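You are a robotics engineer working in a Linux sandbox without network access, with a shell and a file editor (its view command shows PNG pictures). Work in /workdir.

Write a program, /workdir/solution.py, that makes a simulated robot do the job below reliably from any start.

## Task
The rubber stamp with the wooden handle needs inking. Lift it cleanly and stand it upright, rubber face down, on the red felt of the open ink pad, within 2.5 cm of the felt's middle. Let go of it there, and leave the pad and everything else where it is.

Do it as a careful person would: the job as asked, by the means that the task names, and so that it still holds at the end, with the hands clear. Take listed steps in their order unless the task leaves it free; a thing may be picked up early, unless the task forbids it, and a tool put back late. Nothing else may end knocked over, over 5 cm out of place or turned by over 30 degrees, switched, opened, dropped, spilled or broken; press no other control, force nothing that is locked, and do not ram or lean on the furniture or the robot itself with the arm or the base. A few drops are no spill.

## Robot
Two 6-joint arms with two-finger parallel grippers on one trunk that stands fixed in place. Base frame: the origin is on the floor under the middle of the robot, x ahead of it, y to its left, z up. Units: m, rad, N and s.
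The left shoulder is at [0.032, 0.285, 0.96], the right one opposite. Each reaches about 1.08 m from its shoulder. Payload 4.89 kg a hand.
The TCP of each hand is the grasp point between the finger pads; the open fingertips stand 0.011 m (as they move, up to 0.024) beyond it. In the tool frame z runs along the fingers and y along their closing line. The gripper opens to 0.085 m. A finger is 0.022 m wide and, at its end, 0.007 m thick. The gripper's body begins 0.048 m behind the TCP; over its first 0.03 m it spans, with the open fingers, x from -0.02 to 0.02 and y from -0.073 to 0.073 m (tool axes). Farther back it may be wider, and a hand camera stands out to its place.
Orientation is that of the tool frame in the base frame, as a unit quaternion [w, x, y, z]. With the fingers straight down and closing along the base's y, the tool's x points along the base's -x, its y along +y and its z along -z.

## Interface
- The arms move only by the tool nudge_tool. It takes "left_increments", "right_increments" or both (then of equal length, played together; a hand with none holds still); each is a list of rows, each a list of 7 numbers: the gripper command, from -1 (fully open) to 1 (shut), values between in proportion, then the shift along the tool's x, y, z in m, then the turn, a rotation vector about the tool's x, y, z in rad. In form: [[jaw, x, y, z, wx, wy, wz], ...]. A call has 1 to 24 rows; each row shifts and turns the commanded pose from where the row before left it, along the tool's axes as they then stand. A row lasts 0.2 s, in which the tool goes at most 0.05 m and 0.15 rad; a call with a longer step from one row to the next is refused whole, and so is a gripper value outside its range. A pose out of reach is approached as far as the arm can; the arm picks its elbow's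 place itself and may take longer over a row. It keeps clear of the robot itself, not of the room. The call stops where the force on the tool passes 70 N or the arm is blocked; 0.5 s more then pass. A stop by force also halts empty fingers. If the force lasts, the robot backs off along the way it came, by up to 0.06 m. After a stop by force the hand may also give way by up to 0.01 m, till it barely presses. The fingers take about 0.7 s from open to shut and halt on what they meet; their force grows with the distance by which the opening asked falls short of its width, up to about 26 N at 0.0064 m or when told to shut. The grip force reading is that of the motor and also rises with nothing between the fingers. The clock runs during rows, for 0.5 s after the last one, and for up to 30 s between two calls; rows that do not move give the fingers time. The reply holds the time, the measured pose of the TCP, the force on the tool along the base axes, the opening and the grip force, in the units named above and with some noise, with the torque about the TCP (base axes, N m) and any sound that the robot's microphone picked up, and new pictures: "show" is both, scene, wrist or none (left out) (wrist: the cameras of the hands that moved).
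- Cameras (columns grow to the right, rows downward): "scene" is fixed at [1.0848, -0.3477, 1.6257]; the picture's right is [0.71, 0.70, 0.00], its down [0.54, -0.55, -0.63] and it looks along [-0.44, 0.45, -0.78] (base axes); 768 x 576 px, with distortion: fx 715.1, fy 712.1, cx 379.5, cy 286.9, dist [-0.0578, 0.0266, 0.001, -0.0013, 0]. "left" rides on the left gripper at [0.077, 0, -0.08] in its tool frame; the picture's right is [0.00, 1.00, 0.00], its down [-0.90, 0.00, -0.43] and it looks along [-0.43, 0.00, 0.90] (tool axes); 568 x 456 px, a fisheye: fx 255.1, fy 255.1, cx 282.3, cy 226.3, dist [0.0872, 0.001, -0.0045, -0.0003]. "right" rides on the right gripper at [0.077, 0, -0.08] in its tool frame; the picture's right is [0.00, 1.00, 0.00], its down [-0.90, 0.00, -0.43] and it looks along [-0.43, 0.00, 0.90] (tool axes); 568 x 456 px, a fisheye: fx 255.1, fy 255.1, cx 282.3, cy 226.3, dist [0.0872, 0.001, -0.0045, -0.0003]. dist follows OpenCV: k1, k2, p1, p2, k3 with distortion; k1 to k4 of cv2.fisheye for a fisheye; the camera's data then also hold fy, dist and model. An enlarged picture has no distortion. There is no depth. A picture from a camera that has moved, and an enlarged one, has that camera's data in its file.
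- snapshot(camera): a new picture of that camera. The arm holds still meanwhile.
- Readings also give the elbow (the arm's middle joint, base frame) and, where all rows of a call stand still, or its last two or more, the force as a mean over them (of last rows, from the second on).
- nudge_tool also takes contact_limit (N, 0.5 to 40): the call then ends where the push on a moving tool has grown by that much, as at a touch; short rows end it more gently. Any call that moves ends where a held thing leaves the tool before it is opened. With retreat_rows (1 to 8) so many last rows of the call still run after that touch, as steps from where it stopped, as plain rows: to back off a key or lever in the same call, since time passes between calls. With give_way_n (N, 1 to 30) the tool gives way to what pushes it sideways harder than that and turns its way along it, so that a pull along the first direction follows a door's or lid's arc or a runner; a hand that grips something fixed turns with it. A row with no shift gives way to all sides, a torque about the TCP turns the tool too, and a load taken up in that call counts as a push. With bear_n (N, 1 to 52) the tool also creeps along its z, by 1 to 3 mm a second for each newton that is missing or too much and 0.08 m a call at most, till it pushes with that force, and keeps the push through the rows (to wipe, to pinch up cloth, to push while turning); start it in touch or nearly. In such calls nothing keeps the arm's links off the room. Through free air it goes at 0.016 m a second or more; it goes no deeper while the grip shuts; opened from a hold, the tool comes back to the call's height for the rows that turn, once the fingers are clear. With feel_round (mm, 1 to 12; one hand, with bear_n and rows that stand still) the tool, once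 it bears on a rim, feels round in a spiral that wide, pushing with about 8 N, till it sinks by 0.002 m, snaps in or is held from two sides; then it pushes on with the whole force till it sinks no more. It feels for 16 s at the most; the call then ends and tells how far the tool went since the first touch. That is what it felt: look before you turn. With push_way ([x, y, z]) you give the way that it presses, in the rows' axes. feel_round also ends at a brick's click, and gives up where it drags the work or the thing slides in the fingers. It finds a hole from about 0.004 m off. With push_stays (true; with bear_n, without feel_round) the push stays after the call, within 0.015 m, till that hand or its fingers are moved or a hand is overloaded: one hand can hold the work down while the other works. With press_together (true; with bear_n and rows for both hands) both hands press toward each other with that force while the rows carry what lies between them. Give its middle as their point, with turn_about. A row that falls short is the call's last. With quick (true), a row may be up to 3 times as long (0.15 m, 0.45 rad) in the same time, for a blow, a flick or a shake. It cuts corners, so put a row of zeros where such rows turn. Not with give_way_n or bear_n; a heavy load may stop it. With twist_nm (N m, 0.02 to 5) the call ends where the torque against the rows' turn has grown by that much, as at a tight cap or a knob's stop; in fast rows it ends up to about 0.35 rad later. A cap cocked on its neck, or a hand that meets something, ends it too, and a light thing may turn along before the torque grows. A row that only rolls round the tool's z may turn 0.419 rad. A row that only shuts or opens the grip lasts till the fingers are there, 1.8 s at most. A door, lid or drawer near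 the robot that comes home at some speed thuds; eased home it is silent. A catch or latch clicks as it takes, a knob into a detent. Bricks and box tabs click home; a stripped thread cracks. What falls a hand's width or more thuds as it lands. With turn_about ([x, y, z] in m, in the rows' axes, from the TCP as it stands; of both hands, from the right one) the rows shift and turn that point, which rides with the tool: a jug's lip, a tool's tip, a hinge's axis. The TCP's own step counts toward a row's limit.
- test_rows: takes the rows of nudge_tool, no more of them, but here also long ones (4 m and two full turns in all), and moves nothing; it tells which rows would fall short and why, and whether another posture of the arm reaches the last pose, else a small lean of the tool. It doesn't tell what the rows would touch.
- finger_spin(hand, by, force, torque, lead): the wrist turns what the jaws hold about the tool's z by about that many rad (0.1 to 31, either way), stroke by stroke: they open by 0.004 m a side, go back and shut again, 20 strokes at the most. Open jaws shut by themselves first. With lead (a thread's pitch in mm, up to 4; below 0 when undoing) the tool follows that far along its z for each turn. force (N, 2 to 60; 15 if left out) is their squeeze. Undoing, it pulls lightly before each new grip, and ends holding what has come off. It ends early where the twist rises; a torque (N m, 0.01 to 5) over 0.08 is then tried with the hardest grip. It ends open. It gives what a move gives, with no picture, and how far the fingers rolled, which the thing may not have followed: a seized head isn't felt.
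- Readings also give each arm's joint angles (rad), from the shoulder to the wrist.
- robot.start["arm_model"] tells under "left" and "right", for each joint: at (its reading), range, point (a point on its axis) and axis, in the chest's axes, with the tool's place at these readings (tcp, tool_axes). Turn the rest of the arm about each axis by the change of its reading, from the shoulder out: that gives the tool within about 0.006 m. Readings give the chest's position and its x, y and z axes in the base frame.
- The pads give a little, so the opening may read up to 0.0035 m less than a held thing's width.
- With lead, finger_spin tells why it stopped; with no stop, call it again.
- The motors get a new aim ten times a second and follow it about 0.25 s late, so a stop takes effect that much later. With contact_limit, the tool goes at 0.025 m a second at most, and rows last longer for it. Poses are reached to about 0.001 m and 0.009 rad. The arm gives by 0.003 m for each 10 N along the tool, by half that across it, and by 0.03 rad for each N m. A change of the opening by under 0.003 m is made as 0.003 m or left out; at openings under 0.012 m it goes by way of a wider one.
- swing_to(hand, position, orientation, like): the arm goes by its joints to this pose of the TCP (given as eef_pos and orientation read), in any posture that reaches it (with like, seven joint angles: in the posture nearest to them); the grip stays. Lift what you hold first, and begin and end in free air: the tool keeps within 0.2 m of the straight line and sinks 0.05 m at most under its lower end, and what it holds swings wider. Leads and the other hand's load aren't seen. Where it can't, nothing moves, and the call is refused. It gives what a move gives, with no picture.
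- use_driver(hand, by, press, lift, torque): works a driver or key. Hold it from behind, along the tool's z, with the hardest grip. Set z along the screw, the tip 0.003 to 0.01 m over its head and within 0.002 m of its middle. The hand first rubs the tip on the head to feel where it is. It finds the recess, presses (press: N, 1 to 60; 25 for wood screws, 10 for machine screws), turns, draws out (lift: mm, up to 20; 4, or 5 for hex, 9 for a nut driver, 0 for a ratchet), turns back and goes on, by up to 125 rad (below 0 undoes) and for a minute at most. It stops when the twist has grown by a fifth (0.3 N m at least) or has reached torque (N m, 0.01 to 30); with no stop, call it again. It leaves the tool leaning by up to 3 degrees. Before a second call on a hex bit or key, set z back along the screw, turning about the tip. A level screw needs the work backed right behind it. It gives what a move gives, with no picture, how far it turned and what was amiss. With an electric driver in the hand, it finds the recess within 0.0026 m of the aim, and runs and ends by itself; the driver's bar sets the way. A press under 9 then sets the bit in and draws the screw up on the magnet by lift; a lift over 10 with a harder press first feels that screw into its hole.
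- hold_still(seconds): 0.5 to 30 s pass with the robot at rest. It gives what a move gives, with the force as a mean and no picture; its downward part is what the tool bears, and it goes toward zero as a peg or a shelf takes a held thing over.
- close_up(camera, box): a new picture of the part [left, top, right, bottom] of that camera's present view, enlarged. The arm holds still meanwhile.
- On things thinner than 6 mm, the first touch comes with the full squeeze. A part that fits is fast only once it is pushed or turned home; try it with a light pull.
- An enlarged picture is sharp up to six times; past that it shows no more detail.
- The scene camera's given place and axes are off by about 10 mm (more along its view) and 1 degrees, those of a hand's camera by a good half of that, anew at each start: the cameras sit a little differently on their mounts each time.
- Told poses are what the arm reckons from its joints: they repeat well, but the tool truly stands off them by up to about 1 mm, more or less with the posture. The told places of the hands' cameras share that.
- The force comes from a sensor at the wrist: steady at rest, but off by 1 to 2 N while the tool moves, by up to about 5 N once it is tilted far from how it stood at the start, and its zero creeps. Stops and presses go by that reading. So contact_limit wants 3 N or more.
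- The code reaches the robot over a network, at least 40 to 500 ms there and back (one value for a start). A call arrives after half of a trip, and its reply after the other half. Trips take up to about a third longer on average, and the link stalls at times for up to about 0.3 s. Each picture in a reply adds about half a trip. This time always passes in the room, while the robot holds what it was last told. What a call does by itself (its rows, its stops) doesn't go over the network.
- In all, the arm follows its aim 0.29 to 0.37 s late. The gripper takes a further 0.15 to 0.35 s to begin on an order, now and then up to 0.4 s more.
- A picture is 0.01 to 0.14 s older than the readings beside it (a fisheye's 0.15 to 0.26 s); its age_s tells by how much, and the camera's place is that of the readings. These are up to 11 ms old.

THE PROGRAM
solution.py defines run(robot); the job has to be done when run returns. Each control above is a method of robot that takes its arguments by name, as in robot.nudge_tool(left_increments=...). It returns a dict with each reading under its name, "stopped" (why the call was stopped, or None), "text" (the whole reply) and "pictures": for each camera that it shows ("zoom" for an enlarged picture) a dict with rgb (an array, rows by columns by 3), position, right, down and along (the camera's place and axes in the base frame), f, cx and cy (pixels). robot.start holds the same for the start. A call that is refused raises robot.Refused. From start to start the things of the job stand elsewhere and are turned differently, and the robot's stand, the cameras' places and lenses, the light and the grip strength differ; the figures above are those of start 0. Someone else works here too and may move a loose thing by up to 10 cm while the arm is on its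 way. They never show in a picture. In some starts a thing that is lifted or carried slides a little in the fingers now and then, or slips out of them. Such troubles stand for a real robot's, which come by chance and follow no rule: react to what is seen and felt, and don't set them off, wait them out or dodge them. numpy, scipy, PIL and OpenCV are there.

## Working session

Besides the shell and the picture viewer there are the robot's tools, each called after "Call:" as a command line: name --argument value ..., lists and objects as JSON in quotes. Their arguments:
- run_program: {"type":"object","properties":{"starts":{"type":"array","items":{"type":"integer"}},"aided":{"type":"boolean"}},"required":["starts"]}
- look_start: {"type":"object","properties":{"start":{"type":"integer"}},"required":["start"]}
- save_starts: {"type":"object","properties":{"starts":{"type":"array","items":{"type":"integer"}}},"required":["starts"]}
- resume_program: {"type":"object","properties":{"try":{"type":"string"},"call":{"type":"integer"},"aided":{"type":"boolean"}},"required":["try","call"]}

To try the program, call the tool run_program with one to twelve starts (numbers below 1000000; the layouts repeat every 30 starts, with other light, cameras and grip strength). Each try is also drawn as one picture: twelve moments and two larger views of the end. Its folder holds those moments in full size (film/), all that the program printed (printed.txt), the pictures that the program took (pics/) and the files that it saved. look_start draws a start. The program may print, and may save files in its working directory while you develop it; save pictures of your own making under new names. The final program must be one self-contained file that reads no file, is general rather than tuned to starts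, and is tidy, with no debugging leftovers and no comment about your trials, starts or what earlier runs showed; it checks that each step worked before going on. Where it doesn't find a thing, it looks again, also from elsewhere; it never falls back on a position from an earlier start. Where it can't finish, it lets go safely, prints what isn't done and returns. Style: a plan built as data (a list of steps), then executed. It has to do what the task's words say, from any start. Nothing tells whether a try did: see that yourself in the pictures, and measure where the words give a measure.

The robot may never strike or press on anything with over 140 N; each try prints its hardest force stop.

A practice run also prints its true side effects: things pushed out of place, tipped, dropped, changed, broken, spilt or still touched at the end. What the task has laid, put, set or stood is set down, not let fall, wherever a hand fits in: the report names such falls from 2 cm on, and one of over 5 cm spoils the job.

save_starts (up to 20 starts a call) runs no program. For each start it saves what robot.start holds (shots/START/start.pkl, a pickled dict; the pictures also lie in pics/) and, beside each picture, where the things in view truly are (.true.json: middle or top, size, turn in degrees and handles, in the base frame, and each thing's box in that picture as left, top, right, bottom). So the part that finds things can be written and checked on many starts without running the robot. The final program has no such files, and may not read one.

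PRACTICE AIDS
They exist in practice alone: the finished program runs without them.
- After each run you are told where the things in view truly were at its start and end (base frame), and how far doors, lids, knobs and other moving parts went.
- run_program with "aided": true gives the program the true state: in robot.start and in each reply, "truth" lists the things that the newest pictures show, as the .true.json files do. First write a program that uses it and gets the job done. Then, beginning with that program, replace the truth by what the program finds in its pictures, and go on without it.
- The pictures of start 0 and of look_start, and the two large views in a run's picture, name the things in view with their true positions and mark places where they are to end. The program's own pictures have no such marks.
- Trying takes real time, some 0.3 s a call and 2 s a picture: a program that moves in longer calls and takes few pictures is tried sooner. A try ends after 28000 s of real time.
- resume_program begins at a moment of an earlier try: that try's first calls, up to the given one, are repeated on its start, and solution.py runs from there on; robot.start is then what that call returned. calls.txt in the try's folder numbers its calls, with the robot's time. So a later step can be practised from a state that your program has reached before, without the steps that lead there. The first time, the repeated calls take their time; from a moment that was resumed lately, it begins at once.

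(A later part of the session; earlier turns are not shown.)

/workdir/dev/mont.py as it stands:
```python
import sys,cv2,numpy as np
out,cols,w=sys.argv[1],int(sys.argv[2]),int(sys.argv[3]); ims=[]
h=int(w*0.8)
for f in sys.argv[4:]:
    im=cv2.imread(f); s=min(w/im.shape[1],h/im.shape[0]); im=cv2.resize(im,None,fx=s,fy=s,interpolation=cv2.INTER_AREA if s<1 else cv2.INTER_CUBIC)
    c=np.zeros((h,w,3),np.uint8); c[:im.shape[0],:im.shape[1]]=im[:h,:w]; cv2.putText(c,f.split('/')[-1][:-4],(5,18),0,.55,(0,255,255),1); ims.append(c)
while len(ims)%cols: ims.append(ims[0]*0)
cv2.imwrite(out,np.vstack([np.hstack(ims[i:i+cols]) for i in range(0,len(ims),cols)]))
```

Call:
run_program --starts '[30,31,32,33,34,35,36,37,38,39,40,41]' --aided true

```text
start 30: the program ran to its end; ended at 27 s after 12 calls; force stops 0; side effects: none; picture: runs/004_start30/film.png
truly, at the start (base frame, m): rubber stamp middle [1.006, -0.03, 0.919], turned 0.0 degrees; ink pad top [0.854, 0.091, 0.864], turned 27.0 degrees; ink pad middle [0.838, 0.123, 0.858], turned 27.0 degrees
truly, at the end (base frame, m): rubber stamp middle [0.854, 0.092, 0.903], turned 28.0 degrees; ink pad top [0.854, 0.091, 0.864], turned 27.0 degrees; ink pad middle [0.838, 0.123, 0.858], turned 27.0 degrees; half-lap joint sample middle [1.006, -0.03, 0.865], turned 90.0 degrees
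    start 0.0 stamp [1.006, -0.03, 0.919] 0.0 0 felt [0.854, 0.091, 0.864] 27.0 block None None
(np.float64(0.8), 'right', 45, np.float64(12.5), np.float64(40.0), np.float64(0.037), np.float64(0.5))
park err [-0.1  0.5 -0.8] 0.0  0.0852 0.0 []
    park 2.6 stamp [1.006, -0.03, 0.919] 0.0 0 felt [0.854, 0.091, 0.864] 27.0 block None None
view err [ 0.   0.3 -0.6] 0.003  0.0852 0.0 []
    view 7.3 stamp [1.006, -0.03, 0.919] 0.0 0 felt [0.854, 0.091, 0.864] 27.0 block [1.006, -0.03, 0.865] 90.0
pre err [-0.6 -0.  -0.1] 0.003  0.0852 0.1 []
    pre 9.2 stamp [1.006, -0.03, 0.919] 0.0 0 felt [0.854, 0.091, 0.864] 27.0 block [1.006, -0.03, 0.865] 90.0
at err [-0.3  0.1  0.6] 0.011  0.0852 0.1 []
    at 11.3 stamp [1.006, -0.03, 0.919] 0.0 0 felt [0.854, 0.091, 0.864] 27.0 block [1.006, -0.03, 0.865] 90.0
shut err [0.8 0.3 0.4] 0.006  0.0308 27.0 []
shut err [-0.3  0.   0.6] 0.003  0.0308 26.5 []
    shut 14.2 stamp [1.005, -0.03, 0.919] 0.0 0 felt [0.854, 0.091, 0.864] 27.0 block [1.006, -0.03, 0.865] 90.0
lift err [-0.5  0.1 -1.3] 0.003  0.0308 26.8 []
    lift 15.8 stamp [1.005, -0.03, 0.933] 0.0 0 felt [0.854, 0.091, 0.864] 27.0 block [1.006, -0.03, 0.865] 90.0
carry err [-0.2 -0.4 -0.3] 0.006  0.0308 27.1 []
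    carry 19.1 stamp [0.854, 0.09, 0.935] 28.0 0 felt [0.854, 0.091, 0.864] 27.0 block [1.006, -0.03, 0.865] 90.0
low err [ 0.  -0.5  0.2] 0.003  0.0308 26.7 []
    low 21.0 stamp [0.854, 0.09, 0.914] 28.0 0 felt [0.854, 0.091, 0.864] 27.0 block [1.006, -0.03, 0.865] 90.0
down err [0.5 0.5 6.3] 0.005 stopped in row 7 (right hand): the force on the tool changed by as much as was asked; the  0.0308 26.9 []
    down 23.0 stamp [0.854, 0.092, 0.903] 28.0 0 felt [0.854, 0.091, 0.864] 27.0 block [1.006, -0.03, 0.865] 90.0
open err [0.  0.  0.1] 0.0  0.0592 0.2 []
back err [ 0.2  0.1 -0.5] 0.0  0.0592 0.0 []
    back 26.9 stamp [0.854, 0.092, 0.903] 28.0 0 felt [0.854, 0.091, 0.864] 27.0 block [1.006, -0.03, 0.865] 90.0

start 31: the program ran to its end; ended at 28 s after 12 calls; force stops 0; side effects: none; picture: runs/004_start31/film.png
truly, at the start (base frame, m): rubber stamp middle [0.92, 0.06, 0.919], turned 0.0 degrees; ink pad top [0.879, 0.276, 0.864], turned 87.0 degrees; ink pad middle [0.843, 0.278, 0.858], turned 87.0 degrees; thickness gauge lever middle [1.029, 0.398, 1.226], turned to -0.0 degrees (shut 0.0, open 70.0)
truly, at the end (base frame, m): rubber stamp middle [0.879, 0.276, 0.903], turned 88.0 degrees; ink pad top [0.879, 0.276, 0.864], turned 87.0 degrees; ink pad middle [0.843, 0.278, 0.858], turned 87.0 degrees; half-lap joint sample middle [0.92, 0.06, 0.865], turned 90.0 degrees; thickness gauge probe middle [1.06, 0.45, 1.123], slid to -0.0 (shut 0.0, open 0.07); thickness gauge lever middle [1.029, 0.398, 1.226], turned to -0.0 degrees (shut 0.0, open 70.0)
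truly, parts that move: thickness gauge lever turns from 0 (shut) to 70 (open) degrees: -0 at the start, -0 to -0 on the way, -0 at the end; thickness gauge probe slides from 0 (shut) to 70 (open) mm: -0 at the start, -0 to -0 on the way, -0 at the end; thickness gauge switch switch turns from 0 (shut) to 90 (open) degrees: -0 at the start, -0 to -0 on the way, -0 at the end
    start 0.0 stamp [0.92, 0.06, 0.919] 0.0 0 felt [0.879, 0.276, 0.864] 87.0 block None None
(np.float64(1.5), 'left', 45, np.float64(-45.0), np.float64(42.5), np.float64(0.121), np.float64(0.5))
park err [0.1 0.4 0.1] 0.002  0.0853 0.0 []
    park 3.2 stamp [0.92, 0.06, 0.919] 0.0 0 felt [0.879, 0.276, 0.864] 87.0 block None None
view err [-0.2  0.4 -0.3] 0.003  0.0853 0.0 []
    view 7.2 stamp [0.92, 0.06, 0.919] 0.0 0 felt [0.879, 0.276, 0.864] 87.0 block [0.92, 0.06, 0.865] 90.0
pre err [ 0.1 -0.3  0. ] 0.006  0.0853 0.1 []
    pre 9.1 stamp [0.92, 0.06, 0.919] 0.0 0 felt [0.879, 0.276, 0.864] 87.0 block [0.92, 0.06, 0.865] 90.0
at err [-0.1 -0.3  0.4] 0.005  0.0853 0.0 []
    at 11.2 stamp [0.92, 0.06, 0.919] 0.0 0 felt [0.879, 0.276, 0.864] 87.0 block [0.92, 0.06, 0.865] 90.0
shut err [-0.1  0.7  0. ] 0.004  0.0309 40.7 []
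shut err [ 0.7 -0.5  0.1] 0.004  0.0309 40.4 []
    shut 14.2 stamp [0.921, 0.059, 0.919] 0.0 0 felt [0.879, 0.276, 0.864] 87.0 block [0.92, 0.06, 0.865] 90.0
lift err [-0.4 -0.3 -0.1] 0.005  0.0309 40.8 []
    lift 15.9 stamp [0.92, 0.059, 0.935] 0.0 1 felt [0.879, 0.276, 0.864] 87.0 block [0.92, 0.06, 0.865] 90.0
carry err [ 0.4  0.  -0.5] 0.006  0.0309 41.2 []
    carry 20.0 stamp [0.88, 0.276, 0.934] 87.0 0 felt [0.879, 0.276, 0.864] 87.0 block [0.92, 0.06, 0.865] 90.0
low err [ 0.5  0.2 -0.1] 0.007  0.0309 41.1 []
    low 22.0 stamp [0.88, 0.276, 0.914] 87.0 1 felt [0.879, 0.276, 0.864] 87.0 block [0.92, 0.06, 0.865] 90.0
down err [-0.3  0.3  6.1] 0.006 stopped in row 6 (left hand): the force on the tool changed by as much as was asked; the c 0.0309 41.4 []
    down 24.0 stamp [0.879, 0.276, 0.903] 87.0 0 felt [0.879, 0.276, 0.864] 87.0 block [0.92, 0.06, 0.865] 90.0
open err [0. 0. 0.] 0.0  0.0601 0.0 []
back err [ 0.3 -0.2 -0.1] 0.0  0.0601 0.0 []
    back 28.0 stamp [0.879, 0.276, 0.903] 88.0 0 felt [0.879, 0.276, 0.864] 87.0 block [0.92, 0.06, 0.865] 90.0

start 32: the program ran to its end; ended at 27 s after 12 calls; force stops 0; side effects: none; picture: runs/004_start32/film.png
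truly, at the start (base frame, m): rubber stamp middle [0.787, -0.08, 0.919], turned 0.0 degrees; ink pad top [0.871, 0.264, 0.864], turned -162.0 degrees; half-lap joint sample middle [0.787, -0.08, 0.865], turned 90.0 degrees; ink pad middle [0.882, 0.229, 0.858], turned -162.0 degrees
truly, at the end (base frame, m): rubber stamp middle [0.871, 0.264, 0.903], turned 18.0 degrees; ink pad top [0.871, 0.264, 0.864], turned -162.0 degrees; ink pad middle [0.882, 0.229, 0.858], turned -162.0 degrees; thickness gauge probe middle [1.06, 0.45, 1.123], slid to -0.0 (shut 0.0, open 0.07); thickness gauge lever middle [1.029, 0.398, 1.226], turned to -0.0 degrees (shut 0.0, open 70.0); half-lap joint sample middle [0.787, -0.08, 0.865], turned 90.0 degrees
truly, parts that move: strapping machine switch switch turns from 0 (shut) to 90 (open) degrees: -0 at the start, -0 to -0 on the way, -0 at the end; thickness gauge probe slides from 0 (shut) to 70 (open) mm: -0 at the start, -0 to -0 on the way, -0 at the end; thickness gauge lever turns from 0 (shut) to 70 (open) degrees: -0 at the start, -0 to -0 on the way, -0 at the end; thickness gauge switch switch turns from 0 (shut) to 90 (open) degrees: -0 at the start, -0 to -0 on the way, -0 at the end
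    start 0.0 stamp [0.787, -0.08, 0.919] 0.0 0 felt [0.871, 0.264, 0.864] -162.0 block [0.787, -0.08, 0.865] 90.0
(np.float64(0.1), 'left', 45, np.float64(-10.0), np.float64(7.5), np.float64(0.164), np.float64(0.5))
park err [-0.3  0.   0.3] 0.003  0.0851 0.1 []
    park 2.7 stamp [0.787, -0.08, 0.919] 0.0 0 felt [0.871, 0.264, 0.864] -162.0 block [0.787, -0.08, 0.865] 90.0
view err [ 0.1  0.1 -0. ] 0.003  0.0851 0.0 []
    view 6.6 stamp [0.787, -0.08, 0.919] 0.0 0 felt [0.871, 0.264, 0.864] -162.0 block [0.787, -0.08, 0.865] 90.0
pre err [-0.5  0.7  0.2] 0.003  0.0851 0.1 []
    pre 8.4 stamp [0.787, -0.08, 0.919] 0.0 0 felt [0.871, 0.264, 0.864] -162.0 block [0.787, -0.08, 0.865] 90.0
at err [ 0.2 -0.7  0.6] 0.003  0.0851 0.1 []
    at 10.4 stamp [0.787, -0.08, 0.919] 0.0 0 felt [0.871, 0.264, 0.864] -162.0 block [0.787, -0.08, 0.865] 90.0
shut err [ 0.1  0.6 -0.4] 0.006  0.0307 23.5 []
shut err [ 0.  -0.5 -0.3] 0.005  0.0307 24.2 []
    shut 13.1 stamp [0.787, -0.08, 0.919] 0.0 1 felt [0.871, 0.264, 0.864] -162.0 block [0.787, -0.08, 0.865] 90.0
lift err [-0.2  0.5  0.7] 0.003  0.0307 24.2 []
    lift 14.9 stamp [0.787, -0.079, 0.936] 0.0 0 felt [0.871, 0.264, 0.864] -162.0 block [0.787, -0.08, 0.865] 90.0
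carry err [-0.6 -0.5 -1.9] 0.006  0.0307 24.1 []
    carry 19.7 stamp [0.87, 0.264, 0.934] 18.0 0 felt [0.871, 0.264, 0.864] -162.0 block [0.787, -0.08, 0.865] 90.0
low err [-0.5  0.2  0.7] 0.007  0.0307 23.5 []
    low 21.3 stamp [0.871, 0.265, 0.915] 17.0 0 felt [0.871, 0.264, 0.864] -162.0 block [0.787, -0.08, 0.865] 90.0
down err [0.1 0.2 5.6] 0.006 stopped in row 7 (left hand): the force on the tool changed by as much as was asked; the c 0.0307 23.8 []
    down 23.3 stamp [0.871, 0.264, 0.903] 18.0 0 felt [0.871, 0.264, 0.864] -162.0 block [0.787, -0.08, 0.865] 90.0
open err [0.  0.  0.1] 0.0  0.0591 0.0 []
back err [ 0.1  0.2 -0.2] 0.002  0.0591 0.0 []
    back 26.8 stamp [0.871, 0.264, 0.903] 18.0 0 felt [0.871, 0.264, 0.864] -162.0 block [0.787, -0.08, 0.865] 90.0

start 33: the program ran to its end; ended at 31 s after 12 calls; force stops 0; side effects: none; picture: runs/004_start33/film.png
truly, at the start (base frame, m): rubber stamp middle [0.92, -0.043, 0.919], turned 0.0 degrees; ink pad top [1.08, 0.223, 0.864], turned 126.0 degrees; half-lap joint sample middle [0.92, -0.043, 0.865], turned 90.0 degrees
truly, at the end (base frame, m): rubber stamp middle [1.078, 0.224, 0.903], turned -49.0 degrees; ink pad top [1.08, 0.223, 0.864], turned 126.0 degrees; ink pad middle [1.051, 0.202, 0.858], turned 126.0 degrees; thickness gauge probe middle [1.06, 0.45, 1.123], slid to -0.0 (shut 0.0, open 0.07); thickness gauge lever middle [1.029, 0.398, 1.226], turned to -0.0 degrees (shut 0.0, open 70.0); half-lap joint sample middle [0.92, -0.043, 0.865], turned 90.0 degrees; inspection card middle [1.25, -0.05, 0.851], turned 0.0 degrees; thickness gauge switch switch middle [0.989, 0.685, 0.892], turned to -0.0 degrees (shut 0.0, open 90.0)
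truly, parts that move: thickness gauge probe slides from 0 (shut) to 70 (open) mm: -0 at the start, -0 to -0 on the way, -0 at the end; thickness gauge lever turns from 0 (shut) to 70 (open) degrees: -0 at the start, -0 to -0 on the way, -0 at the end; thickness gauge switch switch turns from 0 (shut) to 90 (open) degrees: -0 at the start, -0 to -0 on the way, -0 at the end
    start 0.0 stamp [0.92, -0.043, 0.919] 0.0 0 felt [1.08, 0.223, 0.864] 126.0 block [0.92, -0.043, 0.865] 90.0
(np.float64(5.9), 'left', 50, np.float64(22.5), np.float64(-25.0), np.float64(0.03), np.float64(6.5))
park err [-0.1  0.4 -0.7] 0.003  0.0852 0.1 []
    park 3.0 stamp [0.92, -0.043, 0.919] 0.0 0 felt [1.08, 0.223, 0.864] 126.0 block [0.92, -0.043, 0.865] 90.0
view err [-0.3  0.3 -0.3] 0.003  0.0852 0.1 []
    view 8.4 stamp [0.92, -0.043, 0.919] 0.0 0 felt [1.08, 0.223, 0.864] 126.0 block [0.92, -0.043, 0.865] 90.0
pre err [-0.1  0.8  0.5] 0.003  0.0852 0.0 []
    pre 10.6 stamp [0.92, -0.043, 0.919] 0.0 0 felt [1.08, 0.223, 0.864] 126.0 block [0.92, -0.043, 0.865] 90.0
at err [ 0.8 -0.7 -0.4] 0.007  0.0852 0.1 []
    at 12.8 stamp [0.92, -0.043, 0.919] 0.0 0 felt [1.08, 0.223, 0.864] 126.0 block [0.92, -0.043, 0.865] 90.0
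shut err [0.1 0.4 0.4] 0.003  0.0308 29.6 []
shut err [-0.7 -0.1  0.5] 0.007  0.0308 30.0 []
    shut 15.9 stamp [0.919, -0.043, 0.919] 0.0 0 felt [1.08, 0.223, 0.864] 126.0 block [0.92, -0.043, 0.865] 90.0
lift err [ 0.1  0.5 -0.3] 0.005  0.0308 29.6 []
    lift 17.8 stamp [0.92, -0.043, 0.934] 0.0 0 felt [1.08, 0.223, 0.864] 126.0 block [0.92, -0.043, 0.865] 90.0
carry err [-0.5 -0.3 -1. ] 0.003  0.0308 29.7 []
    carry 22.4 stamp [1.078, 0.223, 0.934] -48.0 3 felt [1.08, 0.223, 0.864] 126.0 block [0.92, -0.043, 0.865] 90.0
low err [ 0.4 -0.4  0.8] 0.003  0.0308 29.9 []
    low 24.6 stamp [1.079, 0.223, 0.915] -48.0 3 felt [1.08, 0.223, 0.864] 126.0 block [0.92, -0.043, 0.865] 90.0
down err [-0.1  0.2  7.4] 0.006 stopped in row 7 (left hand): the force on the tool changed by as much as was asked; the c 0.0308 30.3 []
    down 26.8 stamp [1.078, 0.224, 0.904] -48.0 2 felt [1.08, 0.223, 0.864] 126.0 block [0.92, -0.043, 0.865] 90.0
open err [0. 0. 0.] 0.0  0.0592 0.0 []
back err [ 0.2  0.5 -0.1] 0.0  0.0592 0.1 []
    back 30.7 stamp [1.078, 0.224, 0.903] -49.0 0 felt [1.08, 0.223, 0.864] 126.0 block [0.92, -0.043, 0.865] 90.0

start 34: the program ran to its end; ended at 28 s after 12 calls; force stops 0; side effects: none; picture: runs/004_start34/film.png
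truly, at the start (base frame, m): rubber stamp middle [0.833, -0.13, 0.919], turned 0.0 degrees; ink pad top [1.001, -0.11, 0.864], turned -29.0 degrees; half-lap joint sample middle [0.833, -0.13, 0.865], turned 90.0 degrees
truly, at the end (base frame, m): rubber stamp middle [1.003, -0.105, 0.903], turned -30.0 degrees; ink pad top [1.001, -0.11, 0.864], turned -29.0 degrees; ink pad middle [1.019, -0.078, 0.858], turned -29.0 degrees; half-lap joint sample middle [0.833, -0.13, 0.865], turned 90.0 degrees; inspection card middle [1.25, -0.1, 0.851], turned 0.0 degrees
    start 0.0 stamp [0.833, -0.13, 0.919] 0.0 0 felt [1.001, -0.11, 0.864] -29.0 block [0.833, -0.13, 0.865] 90.0
(np.float64(0.2), 'right', 45, np.float64(15.0), np.float64(-15.0), np.float64(0.043), np.float64(1.0))
park err [ 0.  -0.5  0.1] 0.002  0.0853 0.0 []
    park 2.8 stamp [0.833, -0.13, 0.919] 0.0 0 felt [1.001, -0.11, 0.864] -29.0 block [0.833, -0.13, 0.865] 90.0
view err [-0.9  0.  -0. ] 0.004  0.0853 0.0 []
    view 6.1 stamp [0.833, -0.13, 0.919] 0.0 0 felt [1.001, -0.11, 0.864] -29.0 block [0.833, -0.13, 0.865] 90.0
pre err [ 0.3  1.1 -0.2] 0.007  0.0853 0.0 []
    pre 8.3 stamp [0.833, -0.13, 0.919] 0.0 0 felt [1.001, -0.11, 0.864] -29.0 block [0.833, -0.13, 0.865] 90.0
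at err [ 0.7 -1.  -0.3] 0.006  0.0853 0.1 []
    at 10.5 stamp [0.833, -0.13, 0.919] 0.0 0 felt [1.001, -0.11, 0.864] -29.0 block [0.833, -0.13, 0.865] 90.0
shut err [-0.4  0.2  1.3] 0.008  0.0299 42.7 []
shut err [-0.5 -0.3  1.4] 0.004  0.0299 43.0 []
    shut 14.3 stamp [0.833, -0.13, 0.919] 0.0 1 felt [1.001, -0.11, 0.864] -29.0 block [0.833, -0.13, 0.865] 90.0
lift err [ 0.2  0.5 -2.5] 0.005  0.0299 43.2 []
    lift 16.1 stamp [0.833, -0.129, 0.931] 0.0 1 felt [1.001, -0.11, 0.864] -29.0 block [0.833, -0.13, 0.865] 90.0
carry err [0.  0.1 0.2] 0.002  0.0304 42.3 []
    carry 19.4 stamp [1.001, -0.108, 0.935] -31.0 5 felt [1.001, -0.11, 0.864] -29.0 block [0.833, -0.13, 0.865] 90.0
low err [0.2 0.2 0.6] 0.004  0.0304 42.5 []
    low 21.6 stamp [1.001, -0.108, 0.914] -31.0 5 felt [1.001, -0.11, 0.864] -29.0 block [0.833, -0.13, 0.865] 90.0
down err [ 0.1 -0.4  7.7] 0.008 stopped in row 6 (right hand): the force on the tool changed by as much as was asked; the  0.0304 42.7 []
    down 23.8 stamp [1.002, -0.109, 0.904] -30.0 5 felt [1.001, -0.11, 0.864] -29.0 block [0.833, -0.13, 0.865] 90.0
open err [ 0.  -0.1  0.1] 0.003  0.0593 0.2 []
back err [-0.4  0.6 -0.7] 0.005  0.0593 0.1 []
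    back 28.1 stamp [1.003, -0.105, 0.903] -30.0 0 felt [1.001, -0.11, 0.864] -29.0 block [0.833, -0.13, 0.865] 90.0

start 35: the program ran to its end; ended at 22 s after 10 calls; force stops 0; side effects: stamp tipped; picture: runs/004_start35/film.png
truly, at the start (base frame, m): rubber stamp middle [0.867, -0.03, 0.919], turned 0.0 degrees; ink pad top [0.918, 0.218, 0.864], turned -81.0 degrees
truly, at the end (base frame, m): rubber stamp middle [0.913, 0.076, 0.872], turned -32.0 degrees; ink pad top [0.918, 0.218, 0.864], turned -81.0 degrees; ink pad middle [0.954, 0.224, 0.858], turned -81.0 degrees; half-lap joint sample middle [0.867, -0.03, 0.865], turned 90.0 degrees; thickness gauge lever middle [1.079, 0.448, 1.226], turned to -0.0 degrees (shut 0.0, open 70.0)
truly, parts that move: thickness gauge lever turns from 0 (shut) to 70 (open) degrees: -0 at the start, -0 to -0 on the way, -0 at the end; thickness gauge probe slides from 0 (shut) to 70 (open) mm: -0 at the start, -0 to -0 on the way, -0 at the end
 0.864] -81.0 block None None
(np.float64(2.0), 'left', 45, np.float64(-50.0), np.float64(47.5), np.float64(0.095), np.float64(1.5))
park err [-0.3  0.1  0. ] 0.003  0.0852 0.0 []
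    park 2.7 stamp [0.867, -0.03, 0.919] 0.0 0 felt [0.918, 0.218, 0.864] -81.0 block None None
view err [ 0.1 -0.5 -0.2] 0.005  0.0852 0.0 []
    view 6.9 stamp [0.867, -0.03, 0.919] 0.0 0 felt [0.918, 0.218, 0.864] -81.0 block [0.867, -0.03, 0.865] 90.0
pre err [0.3 0.  0. ] 0.004  0.0852 0.0 []
    pre 8.6 stamp [0.867, -0.03, 0.919] 0.0 0 felt [0.918, 0.218, 0.864] -81.0 block [0.867, -0.03, 0.865] 90.0
at err [-0.1  0.1  0. ] 0.004  0.0852 0.0 []
    at 10.6 stamp [0.867, -0.03, 0.919] 0.0 0 felt [0.918, 0.218, 0.864] -81.0 block [0.867, -0.03, 0.865] 90.0
shut err [-0.2  0.   0.2] 0.004  0.0304 30.7 []
shut err [-0.2  0.   0.2] 0.003  0.0304 30.8 []
    shut 13.2 stamp [0.867, -0.03, 0.919] 0.0 0 felt [0.918, 0.218, 0.864] -81.0 block [0.867, -0.03, 0.865] 90.0
lift err [0.1 0.1 0. ] 0.007  0.0304 31.0 []
    lift 14.7 stamp [0.867, -0.03, 0.935] 0.0 0 felt [0.918, 0.218, 0.864] -81.0 block [0.867, -0.03, 0.865] 90.0
carry err [-13.4 -68.5   0.9] 0.48 stopped in row 12 (left hand): the held thing left the tool; the commanded pose is now the 0.0 24.9 []
    carry 17.8 stamp [0.913, 0.076, 0.872] -32.0 108 felt [0.918, 0.218, 0.864] -81.0 block [0.867, -0.03, 0.865] 90.0
DROPPED time_s: 17.8
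left_eef_pos: [0.9046, 0.1495, 0.9579]
left_orientation: [0.379, -0.16, 0.909, 0.067]
left_wrist_force: [2.3, 2.2, -0.5]
left_wrist_torque: [-0.22, 0.19, -0.13]
left_grip_width: 0.0
left_grip_force: 24.9
left_joint angles: [0.272, 0.848, 0.0, 1.189, 2.723, 1.997, 0.466]
left_elbow: [0.3649, 0.3281, 1.2409]
right_eef_pos: [0.4499, -0.5006, 1.1501]
right_orientation: [-0.001, 0.0, 1.0, 0.001]
right_wrist_force: [0.2, 0.2, -0.3]
right_wrist_torque: [-0.01, 0.04, -0.02]
right_grip_width: 0.0852
right_grip_force: 0.0
right_joint angles: [-0.548, -0.276, 0.0, 1.787, 1.51, 1.569, -0.548]
right_elbow: [-0.0351, -0.3542, 1.369]
left joints allow a turn about the tool's z of: [3.491, -2.443]
chest position: [-0.0003, 0.0, 0.9599]
chest axes: [[1.0, 0.0, 0.0], [0.0, 1.0, 0.0], [0.0, 0.0, 1.0]]
stopped in row 12 (left hand): the held thing left the tool; the commanded pose is now the measured one
open err [ 0.  -0.1  0.1] 0.003  0.0595 0.1 []
back err [0.1 0.4 0.3] 0.0  0.0595 0.2 []
    back 21.6 stamp [0.913, 0.076, 0.872] -32.0 108 felt [0.918, 0.218, 0.864] -81.0 block [0.867, -0.03, 0.865] 90.0

start 36: the program ran to its end; ended at 31 s after 12 calls; force stops 0; side effects: none; picture: runs/004_start36/film.png
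truly, at the start (base frame, m): rubber stamp middle [1.042, -0.13, 0.919], turned 0.0 degrees; ink pad top [0.951, 0.03, 0.864], turned 42.0 degrees
truly, at the end (base frame, m): rubber stamp middle [0.951, 0.029, 0.903], turned 43.0 degrees; ink pad top [0.951, 0.03, 0.864], turned 42.0 degrees; ink pad middle [0.927, 0.057, 0.858], turned 42.0 degrees; half-lap joint sample middle [1.042, -0.13, 0.865], turned 90.0 degrees; inspection card middle [1.25, -0.1, 0.851], turned 0.0 degrees
truly, parts that move: thickness gauge probe slides from 0 (shut) to 70 (open) mm: -0 at the start, -0 to -0 on the way, -0 at the end; thickness gauge lever turns from 0 (shut) to 70 (open) degrees: -0 at the start, -0 to -0 on the way, -0 at the end
    start 0.0 stamp [1.042, -0.13, 0.919] 0.0 0 felt [0.951, 0.03, 0.864] 42.0 block None None
(np.float64(1.2), 'right', 50, np.float64(-2.5), np.float64(40.0), np.float64(0.038), np.float64(0.5))
park err [-0.1  0.   0.2] 0.0  0.0851 0.1 []
    park 2.7 stamp [1.042, -0.13, 0.919] 0.0 0 felt [0.951, 0.03, 0.864] 42.0 block None None
view err [-0.3 -0.1 -0.3] 0.004  0.0851 0.0 []
    view 7.9 stamp [1.042, -0.13, 0.919] 0.0 0 felt [0.951, 0.03, 0.864] 42.0 block [1.042, -0.13, 0.865] 90.0
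pre err [ 0.4 -0.2 -0.2] 0.004  0.0851 0.0 []
    pre 10.3 stamp [1.042, -0.13, 0.919] 0.0 0 felt [0.951, 0.03, 0.864] 42.0 block [1.042, -0.13, 0.865] 90.0
at err [-0.5 -0.3 -0.4] 0.01  0.0851 0.0 []
    at 12.7 stamp [1.042, -0.13, 0.919] 0.0 0 felt [0.951, 0.03, 0.864] 42.0 block [1.042, -0.13, 0.865] 90.0
shut err [0.5 0.5 0.5] 0.004  0.03 22.0 []
shut err [0.5 0.5 0.5] 0.004  0.03 21.2 []
    shut 16.1 stamp [1.042, -0.13, 0.919] 0.0 0 felt [0.951, 0.03, 0.864] 42.0 block [1.042, -0.13, 0.865] 90.0
lift err [-0.1 -0.6 -0.1] 0.007  0.03 21.9 []
    lift 18.1 stamp [1.042, -0.131, 0.935] 0.0 0 felt [0.951, 0.03, 0.864] 42.0 block [1.042, -0.13, 0.865] 90.0
carry err [ 0.4 -0.1 -0.2] 0.007  0.03 21.5 []
    carry 21.7 stamp [0.951, 0.03, 0.934] 42.0 0 felt [0.951, 0.03, 0.864] 42.0 block [1.042, -0.13, 0.865] 90.0
low err [0.3 0.3 0.3] 0.005  0.03 22.4 []
    low 24.1 stamp [0.951, 0.03, 0.914] 42.0 0 felt [0.951, 0.03, 0.864] 42.0 block [1.042, -0.13, 0.865] 90.0
down err [ 0.1 -0.3  6.5] 0.009 stopped in row 7 (right hand): the force on the tool changed by as much as was asked; the  0.03 22.1 []
    down 26.5 stamp [0.951, 0.029, 0.903] 43.0 0 felt [0.951, 0.03, 0.864] 42.0 block [1.042, -0.13, 0.865] 90.0
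open err [0.  0.1 0. ] 0.002  0.06 0.0 []
back err [-0.3 -0.5 -0.4] 0.002  0.06 0.0 []
    back 30.9 stamp [0.951, 0.029, 0.903] 43.0 0 felt [0.951, 0.03, 0.864] 42.0 block [1.042, -0.13, 0.865] 90.0

start 37: the program ran to its end; ended at 32 s after 12 calls; force stops 0; side effects: none; picture: runs/004_start37/film.png
truly, at the start (base frame, m): rubber stamp middle [0.941, -0.08, 0.919], turned 0.0 degrees; ink pad top [0.922, 0.195, 0.864], turned -34.0 degrees; thickness gauge lever middle [0.979, 0.398, 1.226], turned to -0.0 degrees (shut 0.0, open 70.0); thickness gauge probe middle [1.01, 0.45, 1.123], slid to -0.0 (shut 0.0, open 0.07)
truly, at the end (base frame, m): rubber stamp middle [0.922, 0.195, 0.903], turned -30.0 degrees; ink pad top [0.922, 0.195, 0.864], turned -34.0 degrees; ink pad middle [0.942, 0.225, 0.858], turned -34.0 degrees; thickness gauge probe middle [1.01, 0.45, 1.123], slid to -0.0 (shut 0.0, open 0.07); thickness gauge lever middle [0.979, 0.398, 1.226], turned to -0.0 degrees (shut 0.0, open 70.0); half-lap joint sample middle [0.941, -0.08, 0.865], turned 90.0 degrees
truly, parts that move: thickness gauge lever turns from 0 (shut) to 70 (open) degrees: -0 at the start, -0 to -0 on the way, -0 at the end; thickness gauge probe slides from 0 (shut) to 70 (open) mm: -0 at the start, -0 to -0 on the way, -0 at the end
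    start 0.0 stamp [0.941, -0.08, 0.919] 0.0 0 felt [0.922, 0.195, 0.864] -34.0 block None None
(np.float64(5.5), 'left', 50, np.float64(2.5), np.float64(-27.5), np.float64(0.031), np.float64(4.0))
park err [-0.3 -0.6  0.4] 0.002  0.0853 0.1 []
    park 2.6 stamp [0.941, -0.08, 0.919] 0.0 0 felt [0.922, 0.195, 0.864] -34.0 block None None
view err [-0.3 -0.2  0.5] 0.004  0.0853 0.0 []
    view 7.9 stamp [0.941, -0.08, 0.919] 0.0 0 felt [0.922, 0.195, 0.864] -34.0 block [0.941, -0.08, 0.865] 90.0
pre err [0.5 0.9 0.1] 0.007  0.0853 0.1 []
    pre 10.2 stamp [0.941, -0.08, 0.919] 0.0 0 felt [0.922, 0.195, 0.864] -34.0 block [0.941, -0.08, 0.865] 90.0
at err [-0.7 -0.2 -0.4] 0.002  0.0853 0.0 []
    at 12.4 stamp [0.941, -0.08, 0.919] 0.0 0 felt [0.922, 0.195, 0.864] -34.0 block [0.941, -0.08, 0.865] 90.0
shut err [ 0.4 -0.3 -0.1] 0.003  0.0299 36.5 []
shut err [ 0.4 -0.3 -0.1] 0.002  0.0299 36.6 []
    shut 16.2 stamp [0.941, -0.08, 0.919] 0.0 0 felt [0.922, 0.195, 0.864] -34.0 block [0.941, -0.08, 0.865] 90.0
lift err [-0.2  0.5 -0.1] 0.006  0.0299 36.8 []
    lift 18.3 stamp [0.941, -0.08, 0.935] 0.0 0 felt [0.922, 0.195, 0.864] -34.0 block [0.941, -0.08, 0.865] 90.0
carry err [-1.  -0.7  0.3] 0.008  0.0299 36.9 []
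    carry 22.6 stamp [0.921, 0.195, 0.936] -30.0 0 felt [0.922, 0.195, 0.864] -34.0 block [0.941, -0.08, 0.865] 90.0
low err [ 0.   0.3 -0.1] 0.005  0.0299 37.1 []
    low 24.9 stamp [0.922, 0.195, 0.914] -30.0 1 felt [0.922, 0.195, 0.864] -34.0 block [0.941, -0.08, 0.865] 90.0
down err [0.3 0.4 5.7] 0.005 stopped in row 7 (left hand): the force on the tool changed by as much as was asked; the c 0.0299 37.3 []
    down 27.2 stamp [0.922, 0.195, 0.903] -30.0 0 felt [0.922, 0.195, 0.864] -34.0 block [0.941, -0.08, 0.865] 90.0
open err [ 0.  -0.1  0. ] 0.0  0.0595 0.0 []
back err [-0.1 -0.1  0. ] 0.002  0.0595 0.0 []
    back 31.6 stamp [0.922, 0.195, 0.903] -30.0 0 felt [0.922, 0.195, 0.864] -34.0 block [0.941, -0.08, 0.865] 90.0

start 38: the program ran to its end; ended at 28 s after 10 calls; force stops 0; side effects: none; picture: runs/004_start38/film.png
truly, at the start (base frame, m): rubber stamp middle [1.013, -0.13, 0.919], turned 0.0 degrees; ink pad top [0.864, 0.171, 0.864], turned -83.0 degrees; thickness gauge lever middle [0.979, 0.348, 1.226], turned to -0.0 degrees (shut 0.0, open 70.0); thickness gauge probe middle [1.01, 0.4, 1.123], slid to -0.0 (shut 0.0, open 0.07); ink pad middle [0.9, 0.175, 0.858], turned -83.0 degrees; strapping machine switch switch middle [0.699, -0.52, 0.72], turned to -0.0 degrees (shut 0.0, open 90.0); half-lap joint sample middle [1.013, -0.13, 0.865], turned 90.0 degrees
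truly, at the end (base frame, m): rubber stamp middle [0.919, 0.075, 0.889], turned 75.0 degrees; ink pad top [0.864, 0.171, 0.864], turned -83.0 degrees; ink pad middle [0.9, 0.175, 0.858], turned -83.0 degrees; half-lap joint sample middle [1.013, -0.13, 0.865], turned 90.0 degrees; thickness gauge lever middle [0.979, 0.348, 1.226], turned to -0.0 degrees (shut 0.0, open 70.0); thickness gauge probe middle [1.01, 0.4, 1.123], slid to -0.0 (shut 0.0, open 0.07); inspection card middle [1.2, -0.1, 0.851], turned 0.0 degrees
truly, parts that move: thickness gauge lever turns from 0 (shut) to 70 (open) degrees: -0 at the start, -0 to -0 on the way, -0 at the end; thickness gauge probe slides from 0 (shut) to 70 (open) mm: -0 at the start, -0 to -0 on the way, -0 at the end; strapping machine switch switch turns from 0 (shut) to 90 (open) degrees: -0 at the start, -0 to -0 on the way, -0 at the end
0.13, 0.865] 90.0
(np.float64(3.0), 'right', 50, np.float64(-20.0), np.float64(75.0), np.float64(0.039), np.float64(2.0))
park err [-0.4  0.  -0.4] 0.005  0.0851 0.0 []
    park 2.5 stamp [1.013, -0.13, 0.919] 0.0 0 felt [0.864, 0.171, 0.864] -83.0 block [1.013, -0.13, 0.865] 90.0
view err [ 0.1 -0.7  0.2] 0.004  0.0851 0.1 []
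    view 7.0 stamp [1.013, -0.13, 0.919] 0.0 0 felt [0.864, 0.171, 0.864] -83.0 block [1.013, -0.13, 0.865] 90.0
pre err [ 0.2 -0.1 -0.3] 0.003  0.0851 0.1 []
    pre 9.5 stamp [1.013, -0.13, 0.919] 0.0 0 felt [0.864, 0.171, 0.864] -83.0 block [1.013, -0.13, 0.865] 90.0
at err [-0.5 -0.4 -0.3] 0.003  0.0851 0.0 []
    at 12.1 stamp [1.013, -0.13, 0.919] 0.0 0 felt [0.864, 0.171, 0.864] -83.0 block [1.013, -0.13, 0.865] 90.0
shut err [0.2 0.7 0.2] 0.006  0.03 34.4 []
shut err [-0.5 -0.4  0.2] 0.002  0.03 34.7 []
    shut 15.7 stamp [1.013, -0.13, 0.919] 0.0 0 felt [0.864, 0.171, 0.864] -83.0 block [1.013, -0.13, 0.865] 90.0
lift err [ 0.6  0.2 -0.6] 0.002  0.03 34.7 []
    lift 17.8 stamp [1.014, -0.13, 0.934] 0.0 0 felt [0.864, 0.171, 0.864] -83.0 block [1.013, -0.13, 0.865] 90.0
carry err [ 22.2 -43.6   0.4] 0.243 stopped in row 15 (right hand): the held thing left the tool; the commanded pose is now th 0.0 28.3 []
    carry 21.9 stamp [0.919, 0.075, 0.889] 75.0 0 felt [0.864, 0.171, 0.864] -83.0 block [1.013, -0.13, 0.865] 90.0
DROPPED time_s: 21.9
left_eef_pos: [0.4499, 0.4998, 1.1497]
left_orientation: [-0.001, 0.001, 1.0, -0.001]
left_wrist_force: [0.3, 0.4, 0.1]
left_wrist_torque: [-0.05, 0.06, 0.0]
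left_grip_width: 0.0851
left_grip_force: 0.1
left_joint angles: [-0.546, -0.278, 0.0, 1.789, 1.51, 1.569, -0.548]
left_elbow: [-0.036, 0.3542, 1.3691]
right_eef_pos: [0.8862, 0.1274, 0.9574]
right_orientation: [0.363, -0.46, 0.781, 0.216]
right_wrist_force: [-0.7, 0.0, -0.2]
right_wrist_torque: [0.01, -0.1, -0.04]
right_grip_width: 0.0
right_grip_force: 28.3
right_joint angles: [0.319, 1.065, 0.0, 0.815, 2.595, 1.019, -0.536]
right_elbow: [0.411, -0.297, 1.1661]
right joints allow a turn about the tool's z of: [3.491, -2.443]
chest position: [-0.0001, 0.0002, 0.96]
chest axes: [[1.0, 0.0, 0.0], [0.0, 1.0, 0.0], [0.0, 0.0, 1.0]]
stopped in row 15 (right hand): the held thing left the tool; the commanded pose is now the measured one
open err [ 0.   0.  -0.1] 0.0  0.0593 0.0 []
back err [-0.1  0.  -0.2] 0.0  0.0593 0.0 []
    back 27.2 stamp [0.919, 0.075, 0.889] 75.0 0 felt [0.864, 0.171, 0.864] -83.0 block [1.013, -0.13, 0.865] 90.0

start 39: the program ran to its end; ended at 26 s after 12 calls; force stops 0; side effects: none; picture: runs/004_start39/film.png
truly, at the start (base frame, m): rubber stamp middle [0.862, -0.08, 0.919], turned 0.0 degrees; ink pad top [0.866, 0.17, 0.864], turned -32.0 degrees; half-lap joint sample middle [0.862, -0.08, 0.865], turned 90.0 degrees
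truly, at the end (base frame, m): rubber stamp middle [0.865, 0.17, 0.903], turned -30.0 degrees; ink pad top [0.866, 0.17, 0.864], turned -32.0 degrees; ink pad middle [0.885, 0.201, 0.858], turned -32.0 degrees; half-lap joint sample middle [0.862, -0.08, 0.865], turned 90.0 degrees; thickness gauge lever middle [1.029, 0.398, 1.226], turned to -0.0 degrees (shut 0.0, open 70.0); thickness gauge probe middle [1.06, 0.45, 1.123], slid to -0.0 (shut 0.0, open 0.07)
truly, parts that move: thickness gauge probe slides from 0 (shut) to 70 (open) mm: -0 at the start, -0 to -0 on the way, -0 at the end; thickness gauge lever turns from 0 (shut) to 70 (open) degrees: -0 at the start, -0 to -0 on the way, -0 at the end
    start 0.0 stamp [0.862, -0.08, 0.919] 0.0 0 felt [0.866, 0.17, 0.864] -32.0 block [0.862, -0.08, 0.865] 90.0
(np.float64(0.5), 'left', 45, np.float64(25.0), np.float64(-5.0), np.float64(0.042), np.float64(2.0))
park err [-0.1  0.6 -0.5] 0.0  0.0851 0.1 []
    park 2.3 stamp [0.862, -0.08, 0.919] 0.0 0 felt [0.866, 0.17, 0.864] -32.0 block [0.862, -0.08, 0.865] 90.0
view err [-1.   0.2 -0.4] 0.004  0.0851 0.2 []
    view 6.8 stamp [0.862, -0.08, 0.919] 0.0 0 felt [0.866, 0.17, 0.864] -32.0 block [0.862, -0.08, 0.865] 90.0
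pre err [0.3 0.  0.4] 0.005  0.0851 0.0 []
    pre 8.6 stamp [0.862, -0.08, 0.919] 0.0 0 felt [0.866, 0.17, 0.864] -32.0 block [0.862, -0.08, 0.865] 90.0
at err [ 0.4  0.  -0.3] 0.005  0.0851 0.1 []
    at 10.6 stamp [0.862, -0.08, 0.919] 0.0 0 felt [0.866, 0.17, 0.864] -32.0 block [0.862, -0.08, 0.865] 90.0
shut err [ 0.5  0.4 -0.2] 0.007  0.0307 21.2 []
shut err [-0.2 -0.3  0. ] 0.003  0.0307 20.7 []
    shut 13.1 stamp [0.861, -0.081, 0.919] 0.0 0 felt [0.866, 0.17, 0.864] -32.0 block [0.862, -0.08, 0.865] 90.0
lift err [-0.2  0.3  0. ] 0.011  0.0307 20.9 []
    lift 14.8 stamp [0.861, -0.08, 0.935] 0.0 1 felt [0.866, 0.17, 0.864] -32.0 block [0.862, -0.08, 0.865] 90.0
carry err [ 0.8 -0.6  0.1] 0.001  0.0307 20.4 []
    carry 18.6 stamp [0.866, 0.17, 0.935] -30.0 0 felt [0.866, 0.17, 0.864] -32.0 block [0.862, -0.08, 0.865] 90.0
low err [ 0.   0.9 -1. ] 0.002  0.0307 21.2 []
    low 20.3 stamp [0.865, 0.171, 0.913] -30.0 0 felt [0.866, 0.17, 0.864] -32.0 block [0.862, -0.08, 0.865] 90.0
down err [-0.2  0.   5.9] 0.001 stopped in row 7 (left hand): the force on the tool changed by as much as was asked; the c 0.0307 20.7 []
    down 22.2 stamp [0.866, 0.17, 0.903] -30.0 0 felt [0.866, 0.17, 0.864] -32.0 block [0.862, -0.08, 0.865] 90.0
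open err [0. 0. 0.] 0.0  0.0595 0.1 []
back err [-0.  -0.2 -0.4] 0.002  0.0595 0.1 []
    back 25.8 stamp [0.865, 0.17, 0.903] -30.0 0 felt [0.866, 0.17, 0.864] -32.0 block [0.862, -0.08, 0.865] 90.0

start 40: the program ran to its end; ended at 27 s after 12 calls; force stops 0; side effects: none; picture: runs/004_start40/film.png
truly, at the start (base frame, m): rubber stamp middle [0.832, -0.13, 0.919], turned 0.0 degrees; ink pad top [0.98, -0.143, 0.864], turned 16.0 degrees; half-lap joint sample middle [0.832, -0.13, 0.865], turned 90.0 degrees
truly, at the end (base frame, m): rubber stamp middle [0.98, -0.143, 0.903], turned 15.0 degrees; ink pad top [0.98, -0.143, 0.864], turned 16.0 degrees; ink pad middle [0.97, -0.108, 0.858], turned 16.0 degrees; half-lap joint sample middle [0.832, -0.13, 0.865], turned 90.0 degrees; inspection card middle [1.3, -0.1, 0.851], turned 0.0 degrees
truly, parts that move: strapping machine switch switch turns from 0 (shut) to 90 (open) degrees: -0 at the start, -0 to -0 on the way, -0 at the end
    start 0.0 stamp [0.832, -0.13, 0.919] 0.0 0 felt [0.98, -0.143, 0.864] 16.0 block [0.832, -0.13, 0.865] 90.0
(np.float64(0.1), 'right', 45, np.float64(-7.5), np.float64(7.5), np.float64(0.1), np.float64(1.0))
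park err [0.3 0.4 0.2] 0.003  0.0851 0.1 []
    park 3.2 stamp [0.832, -0.13, 0.919] 0.0 0 felt [0.98, -0.143, 0.864] 16.0 block [0.832, -0.13, 0.865] 90.0
view err [-0.6  0.2 -0.1] 0.005  0.0851 0.1 []
    view 6.6 stamp [0.832, -0.13, 0.919] 0.0 0 felt [0.98, -0.143, 0.864] 16.0 block [0.832, -0.13, 0.865] 90.0
pre err [ 0.9 -0.6 -0.1] 0.005  0.0851 0.0 []
    pre 8.5 stamp [0.832, -0.13, 0.919] 0.0 0 felt [0.98, -0.143, 0.864] 16.0 block [0.832, -0.13, 0.865] 90.0
at err [-0.5  0.4 -0.1] 0.005  0.0851 0.1 []
    at 10.5 stamp [0.832, -0.13, 0.919] 0.0 0 felt [0.98, -0.143, 0.864] 16.0 block [0.832, -0.13, 0.865] 90.0
shut err [ 0.3  0.  -0.2] 0.004  0.0308 25.7 []
shut err [ 0.3  0.  -0.2] 0.003  0.0308 25.8 []
    shut 14.0 stamp [0.832, -0.13, 0.919] 0.0 0 felt [0.98, -0.143, 0.864] 16.0 block [0.832, -0.13, 0.865] 90.0
lift err [-0.3 -0.3  0.6] 0.005  0.0308 25.9 []
    lift 15.8 stamp [0.831, -0.13, 0.936] 0.0 0 felt [0.98, -0.143, 0.864] 16.0 block [0.832, -0.13, 0.865] 90.0
carry err [-0.7 -0.3  0.1] 0.004  0.0308 25.3 []
    carry 18.7 stamp [0.979, -0.143, 0.935] 15.0 0 felt [0.98, -0.143, 0.864] 16.0 block [0.832, -0.13, 0.865] 90.0
low err [0.6 0.2 0.5] 0.005  0.0308 25.8 []
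    low 20.6 stamp [0.98, -0.142, 0.915] 15.0 0 felt [0.98, -0.143, 0.864] 16.0 block [0.832, -0.13, 0.865] 90.0
down err [0.1 0.2 5.9] 0.002 stopped in row 7 (right hand): the force on the tool changed by as much as was asked; the  0.0308 25.6 []
    down 22.6 stamp [0.98, -0.143, 0.903] 15.0 0 felt [0.98, -0.143, 0.864] 16.0 block [0.832, -0.13, 0.865] 90.0
open err [0. 0. 0.] 0.003  0.0592 0.0 []
back err [ 0.3  0.3 -0. ] 0.003  0.0592 0.1 []
    back 26.5 stamp [0.98, -0.143, 0.903] 15.0 0 felt [0.98, -0.143, 0.864] 16.0 block [0.832, -0.13, 0.865] 90.0

start 41: the program ran to its end; ended at 27 s after 12 calls; force stops 0; side effects: none; picture: runs/004_start41/film.png
truly, at the start (base frame, m): rubber stamp middle [0.87, 0.053, 0.919], turned 0.0 degrees; ink pad top [0.975, 0.256, 0.864], turned 126.0 degrees
truly, at the end (base frame, m): rubber stamp middle [0.974, 0.256, 0.903], turned -53.0 degrees; ink pad top [0.975, 0.256, 0.864], turned 126.0 degrees; ink pad middle [0.946, 0.235, 0.858], turned 126.0 degrees; half-lap joint sample middle [0.87, 0.053, 0.865], turned 90.0 degrees; thickness gauge probe middle [1.01, 0.45, 1.123], slid to -0.0 (shut 0.0, open 0.07); thickness gauge lever middle [0.979, 0.398, 1.226], turned to -0.0 degrees (shut 0.0, open 70.0); thickness gauge switch switch middle [0.939, 0.685, 0.892], turned to -0.0 degrees (shut 0.0, open 90.0); inspection card middle [1.2, -0.05, 0.851], turned 0.0 degrees
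truly, parts that move: thickness gauge probe slides from 0 (shut) to 70 (open) mm: -0 at the start, -0 to -0 on the way, -0 at the end; thickness gauge lever turns from 0 (shut) to 70 (open) degrees: -0 at the start, -0 to -0 on the way, -0 at the end; thickness gauge switch switch turns from 0 (shut) to 90 (open) degrees: -0 at the start, -0 to -0 on the way, -0 at the end
    start 0.0 stamp [0.87, 0.053, 0.919] 0.0 0 felt [0.975, 0.256, 0.864] 126.0 block None None
(np.float64(1.1), 'left', 45, np.float64(47.5), np.float64(-5.0), np.float64(0.058), np.float64(1.5))
park err [ 0.1 -0.2 -0.2] 0.0  0.0852 0.1 []
    park 3.0 stamp [0.87, 0.053, 0.919] 0.0 0 felt [0.975, 0.256, 0.864] 126.0 block None None
view err [-0.   0.9 -0.1] 0.001  0.0852 0.1 []
    view 7.5 stamp [0.87, 0.053, 0.919] 0.0 0 felt [0.975, 0.256, 0.864] 126.0 block [0.87, 0.053, 0.865] 90.0
pre err [ 0.6 -0.1  0.4] 0.003  0.0852 0.1 []
    pre 9.4 stamp [0.87, 0.053, 0.919] 0.0 0 felt [0.975, 0.256, 0.864] 126.0 block [0.87, 0.053, 0.865] 90.0
at err [-0.3  0.  -0.2] 0.003  0.0852 0.0 []
    at 11.4 stamp [0.87, 0.053, 0.919] 0.0 0 felt [0.975, 0.256, 0.864] 126.0 block [0.87, 0.053, 0.865] 90.0
shut err [-0.3 -0.2  0.3] 0.011  0.0308 34.6 []
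shut err [0.1 0.4 0.5] 0.002  0.0308 35.4 []
    shut 14.2 stamp [0.87, 0.054, 0.919] 0.0 0 felt [0.975, 0.256, 0.864] 126.0 block [0.87, 0.053, 0.865] 90.0
lift err [ 0.   0.6 -1.1] 0.002  0.0308 34.8 []
    lift 15.8 stamp [0.87, 0.054, 0.934] 0.0 1 felt [0.975, 0.256, 0.864] 126.0 block [0.87, 0.053, 0.865] 90.0
carry err [0.3 0.1 0.2] 0.001  0.0308 35.0 []
    carry 19.5 stamp [0.975, 0.257, 0.935] -53.0 0 felt [0.975, 0.256, 0.864] 126.0 block [0.87, 0.053, 0.865] 90.0
low err [-0.5 -0.1 -0.2] 0.001  0.0308 33.7 []
    low 21.4 stamp [0.974, 0.257, 0.914] -53.0 0 felt [0.975, 0.256, 0.864] 126.0 block [0.87, 0.053, 0.865] 90.0
down err [-0.2  0.1  6.3] 0.002 stopped in row 7 (left hand): the force on the tool changed by as much as was asked; the c 0.0308 34.8 []
    down 23.4 stamp [0.974, 0.257, 0.903] -53.0 0 felt [0.975, 0.256, 0.864] 126.0 block [0.87, 0.053, 0.865] 90.0
open err [-0.1  0.   0. ] 0.0  0.06 0.1 []
back err [-0.1 -0.1 -0.3] 0.0  0.06 0.0 []
    back 27.2 stamp [0.974, 0.256, 0.903] -53.0 0 felt [0.975, 0.256, 0.864] 126.0 block [0.87, 0.053, 0.865] 90.0
```

```bash
cd /workdir; ls runs/004_start35/pics | grep png | tr '\n' ' '; P=runs/004_start35/pics; python3 dev/mont.py dev/a.png 2 640 $(ls $P/*png | tail -4)
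```

```text
000_left.png 000_right.png 000_scene.png 001_right.png 001_scene.png 002_left.png 002_scene.png 003_left.png 004_left.png 007_left.png 008_left.png 009_left.png 009_scene.png 011_left.png 011_scene.png 
```

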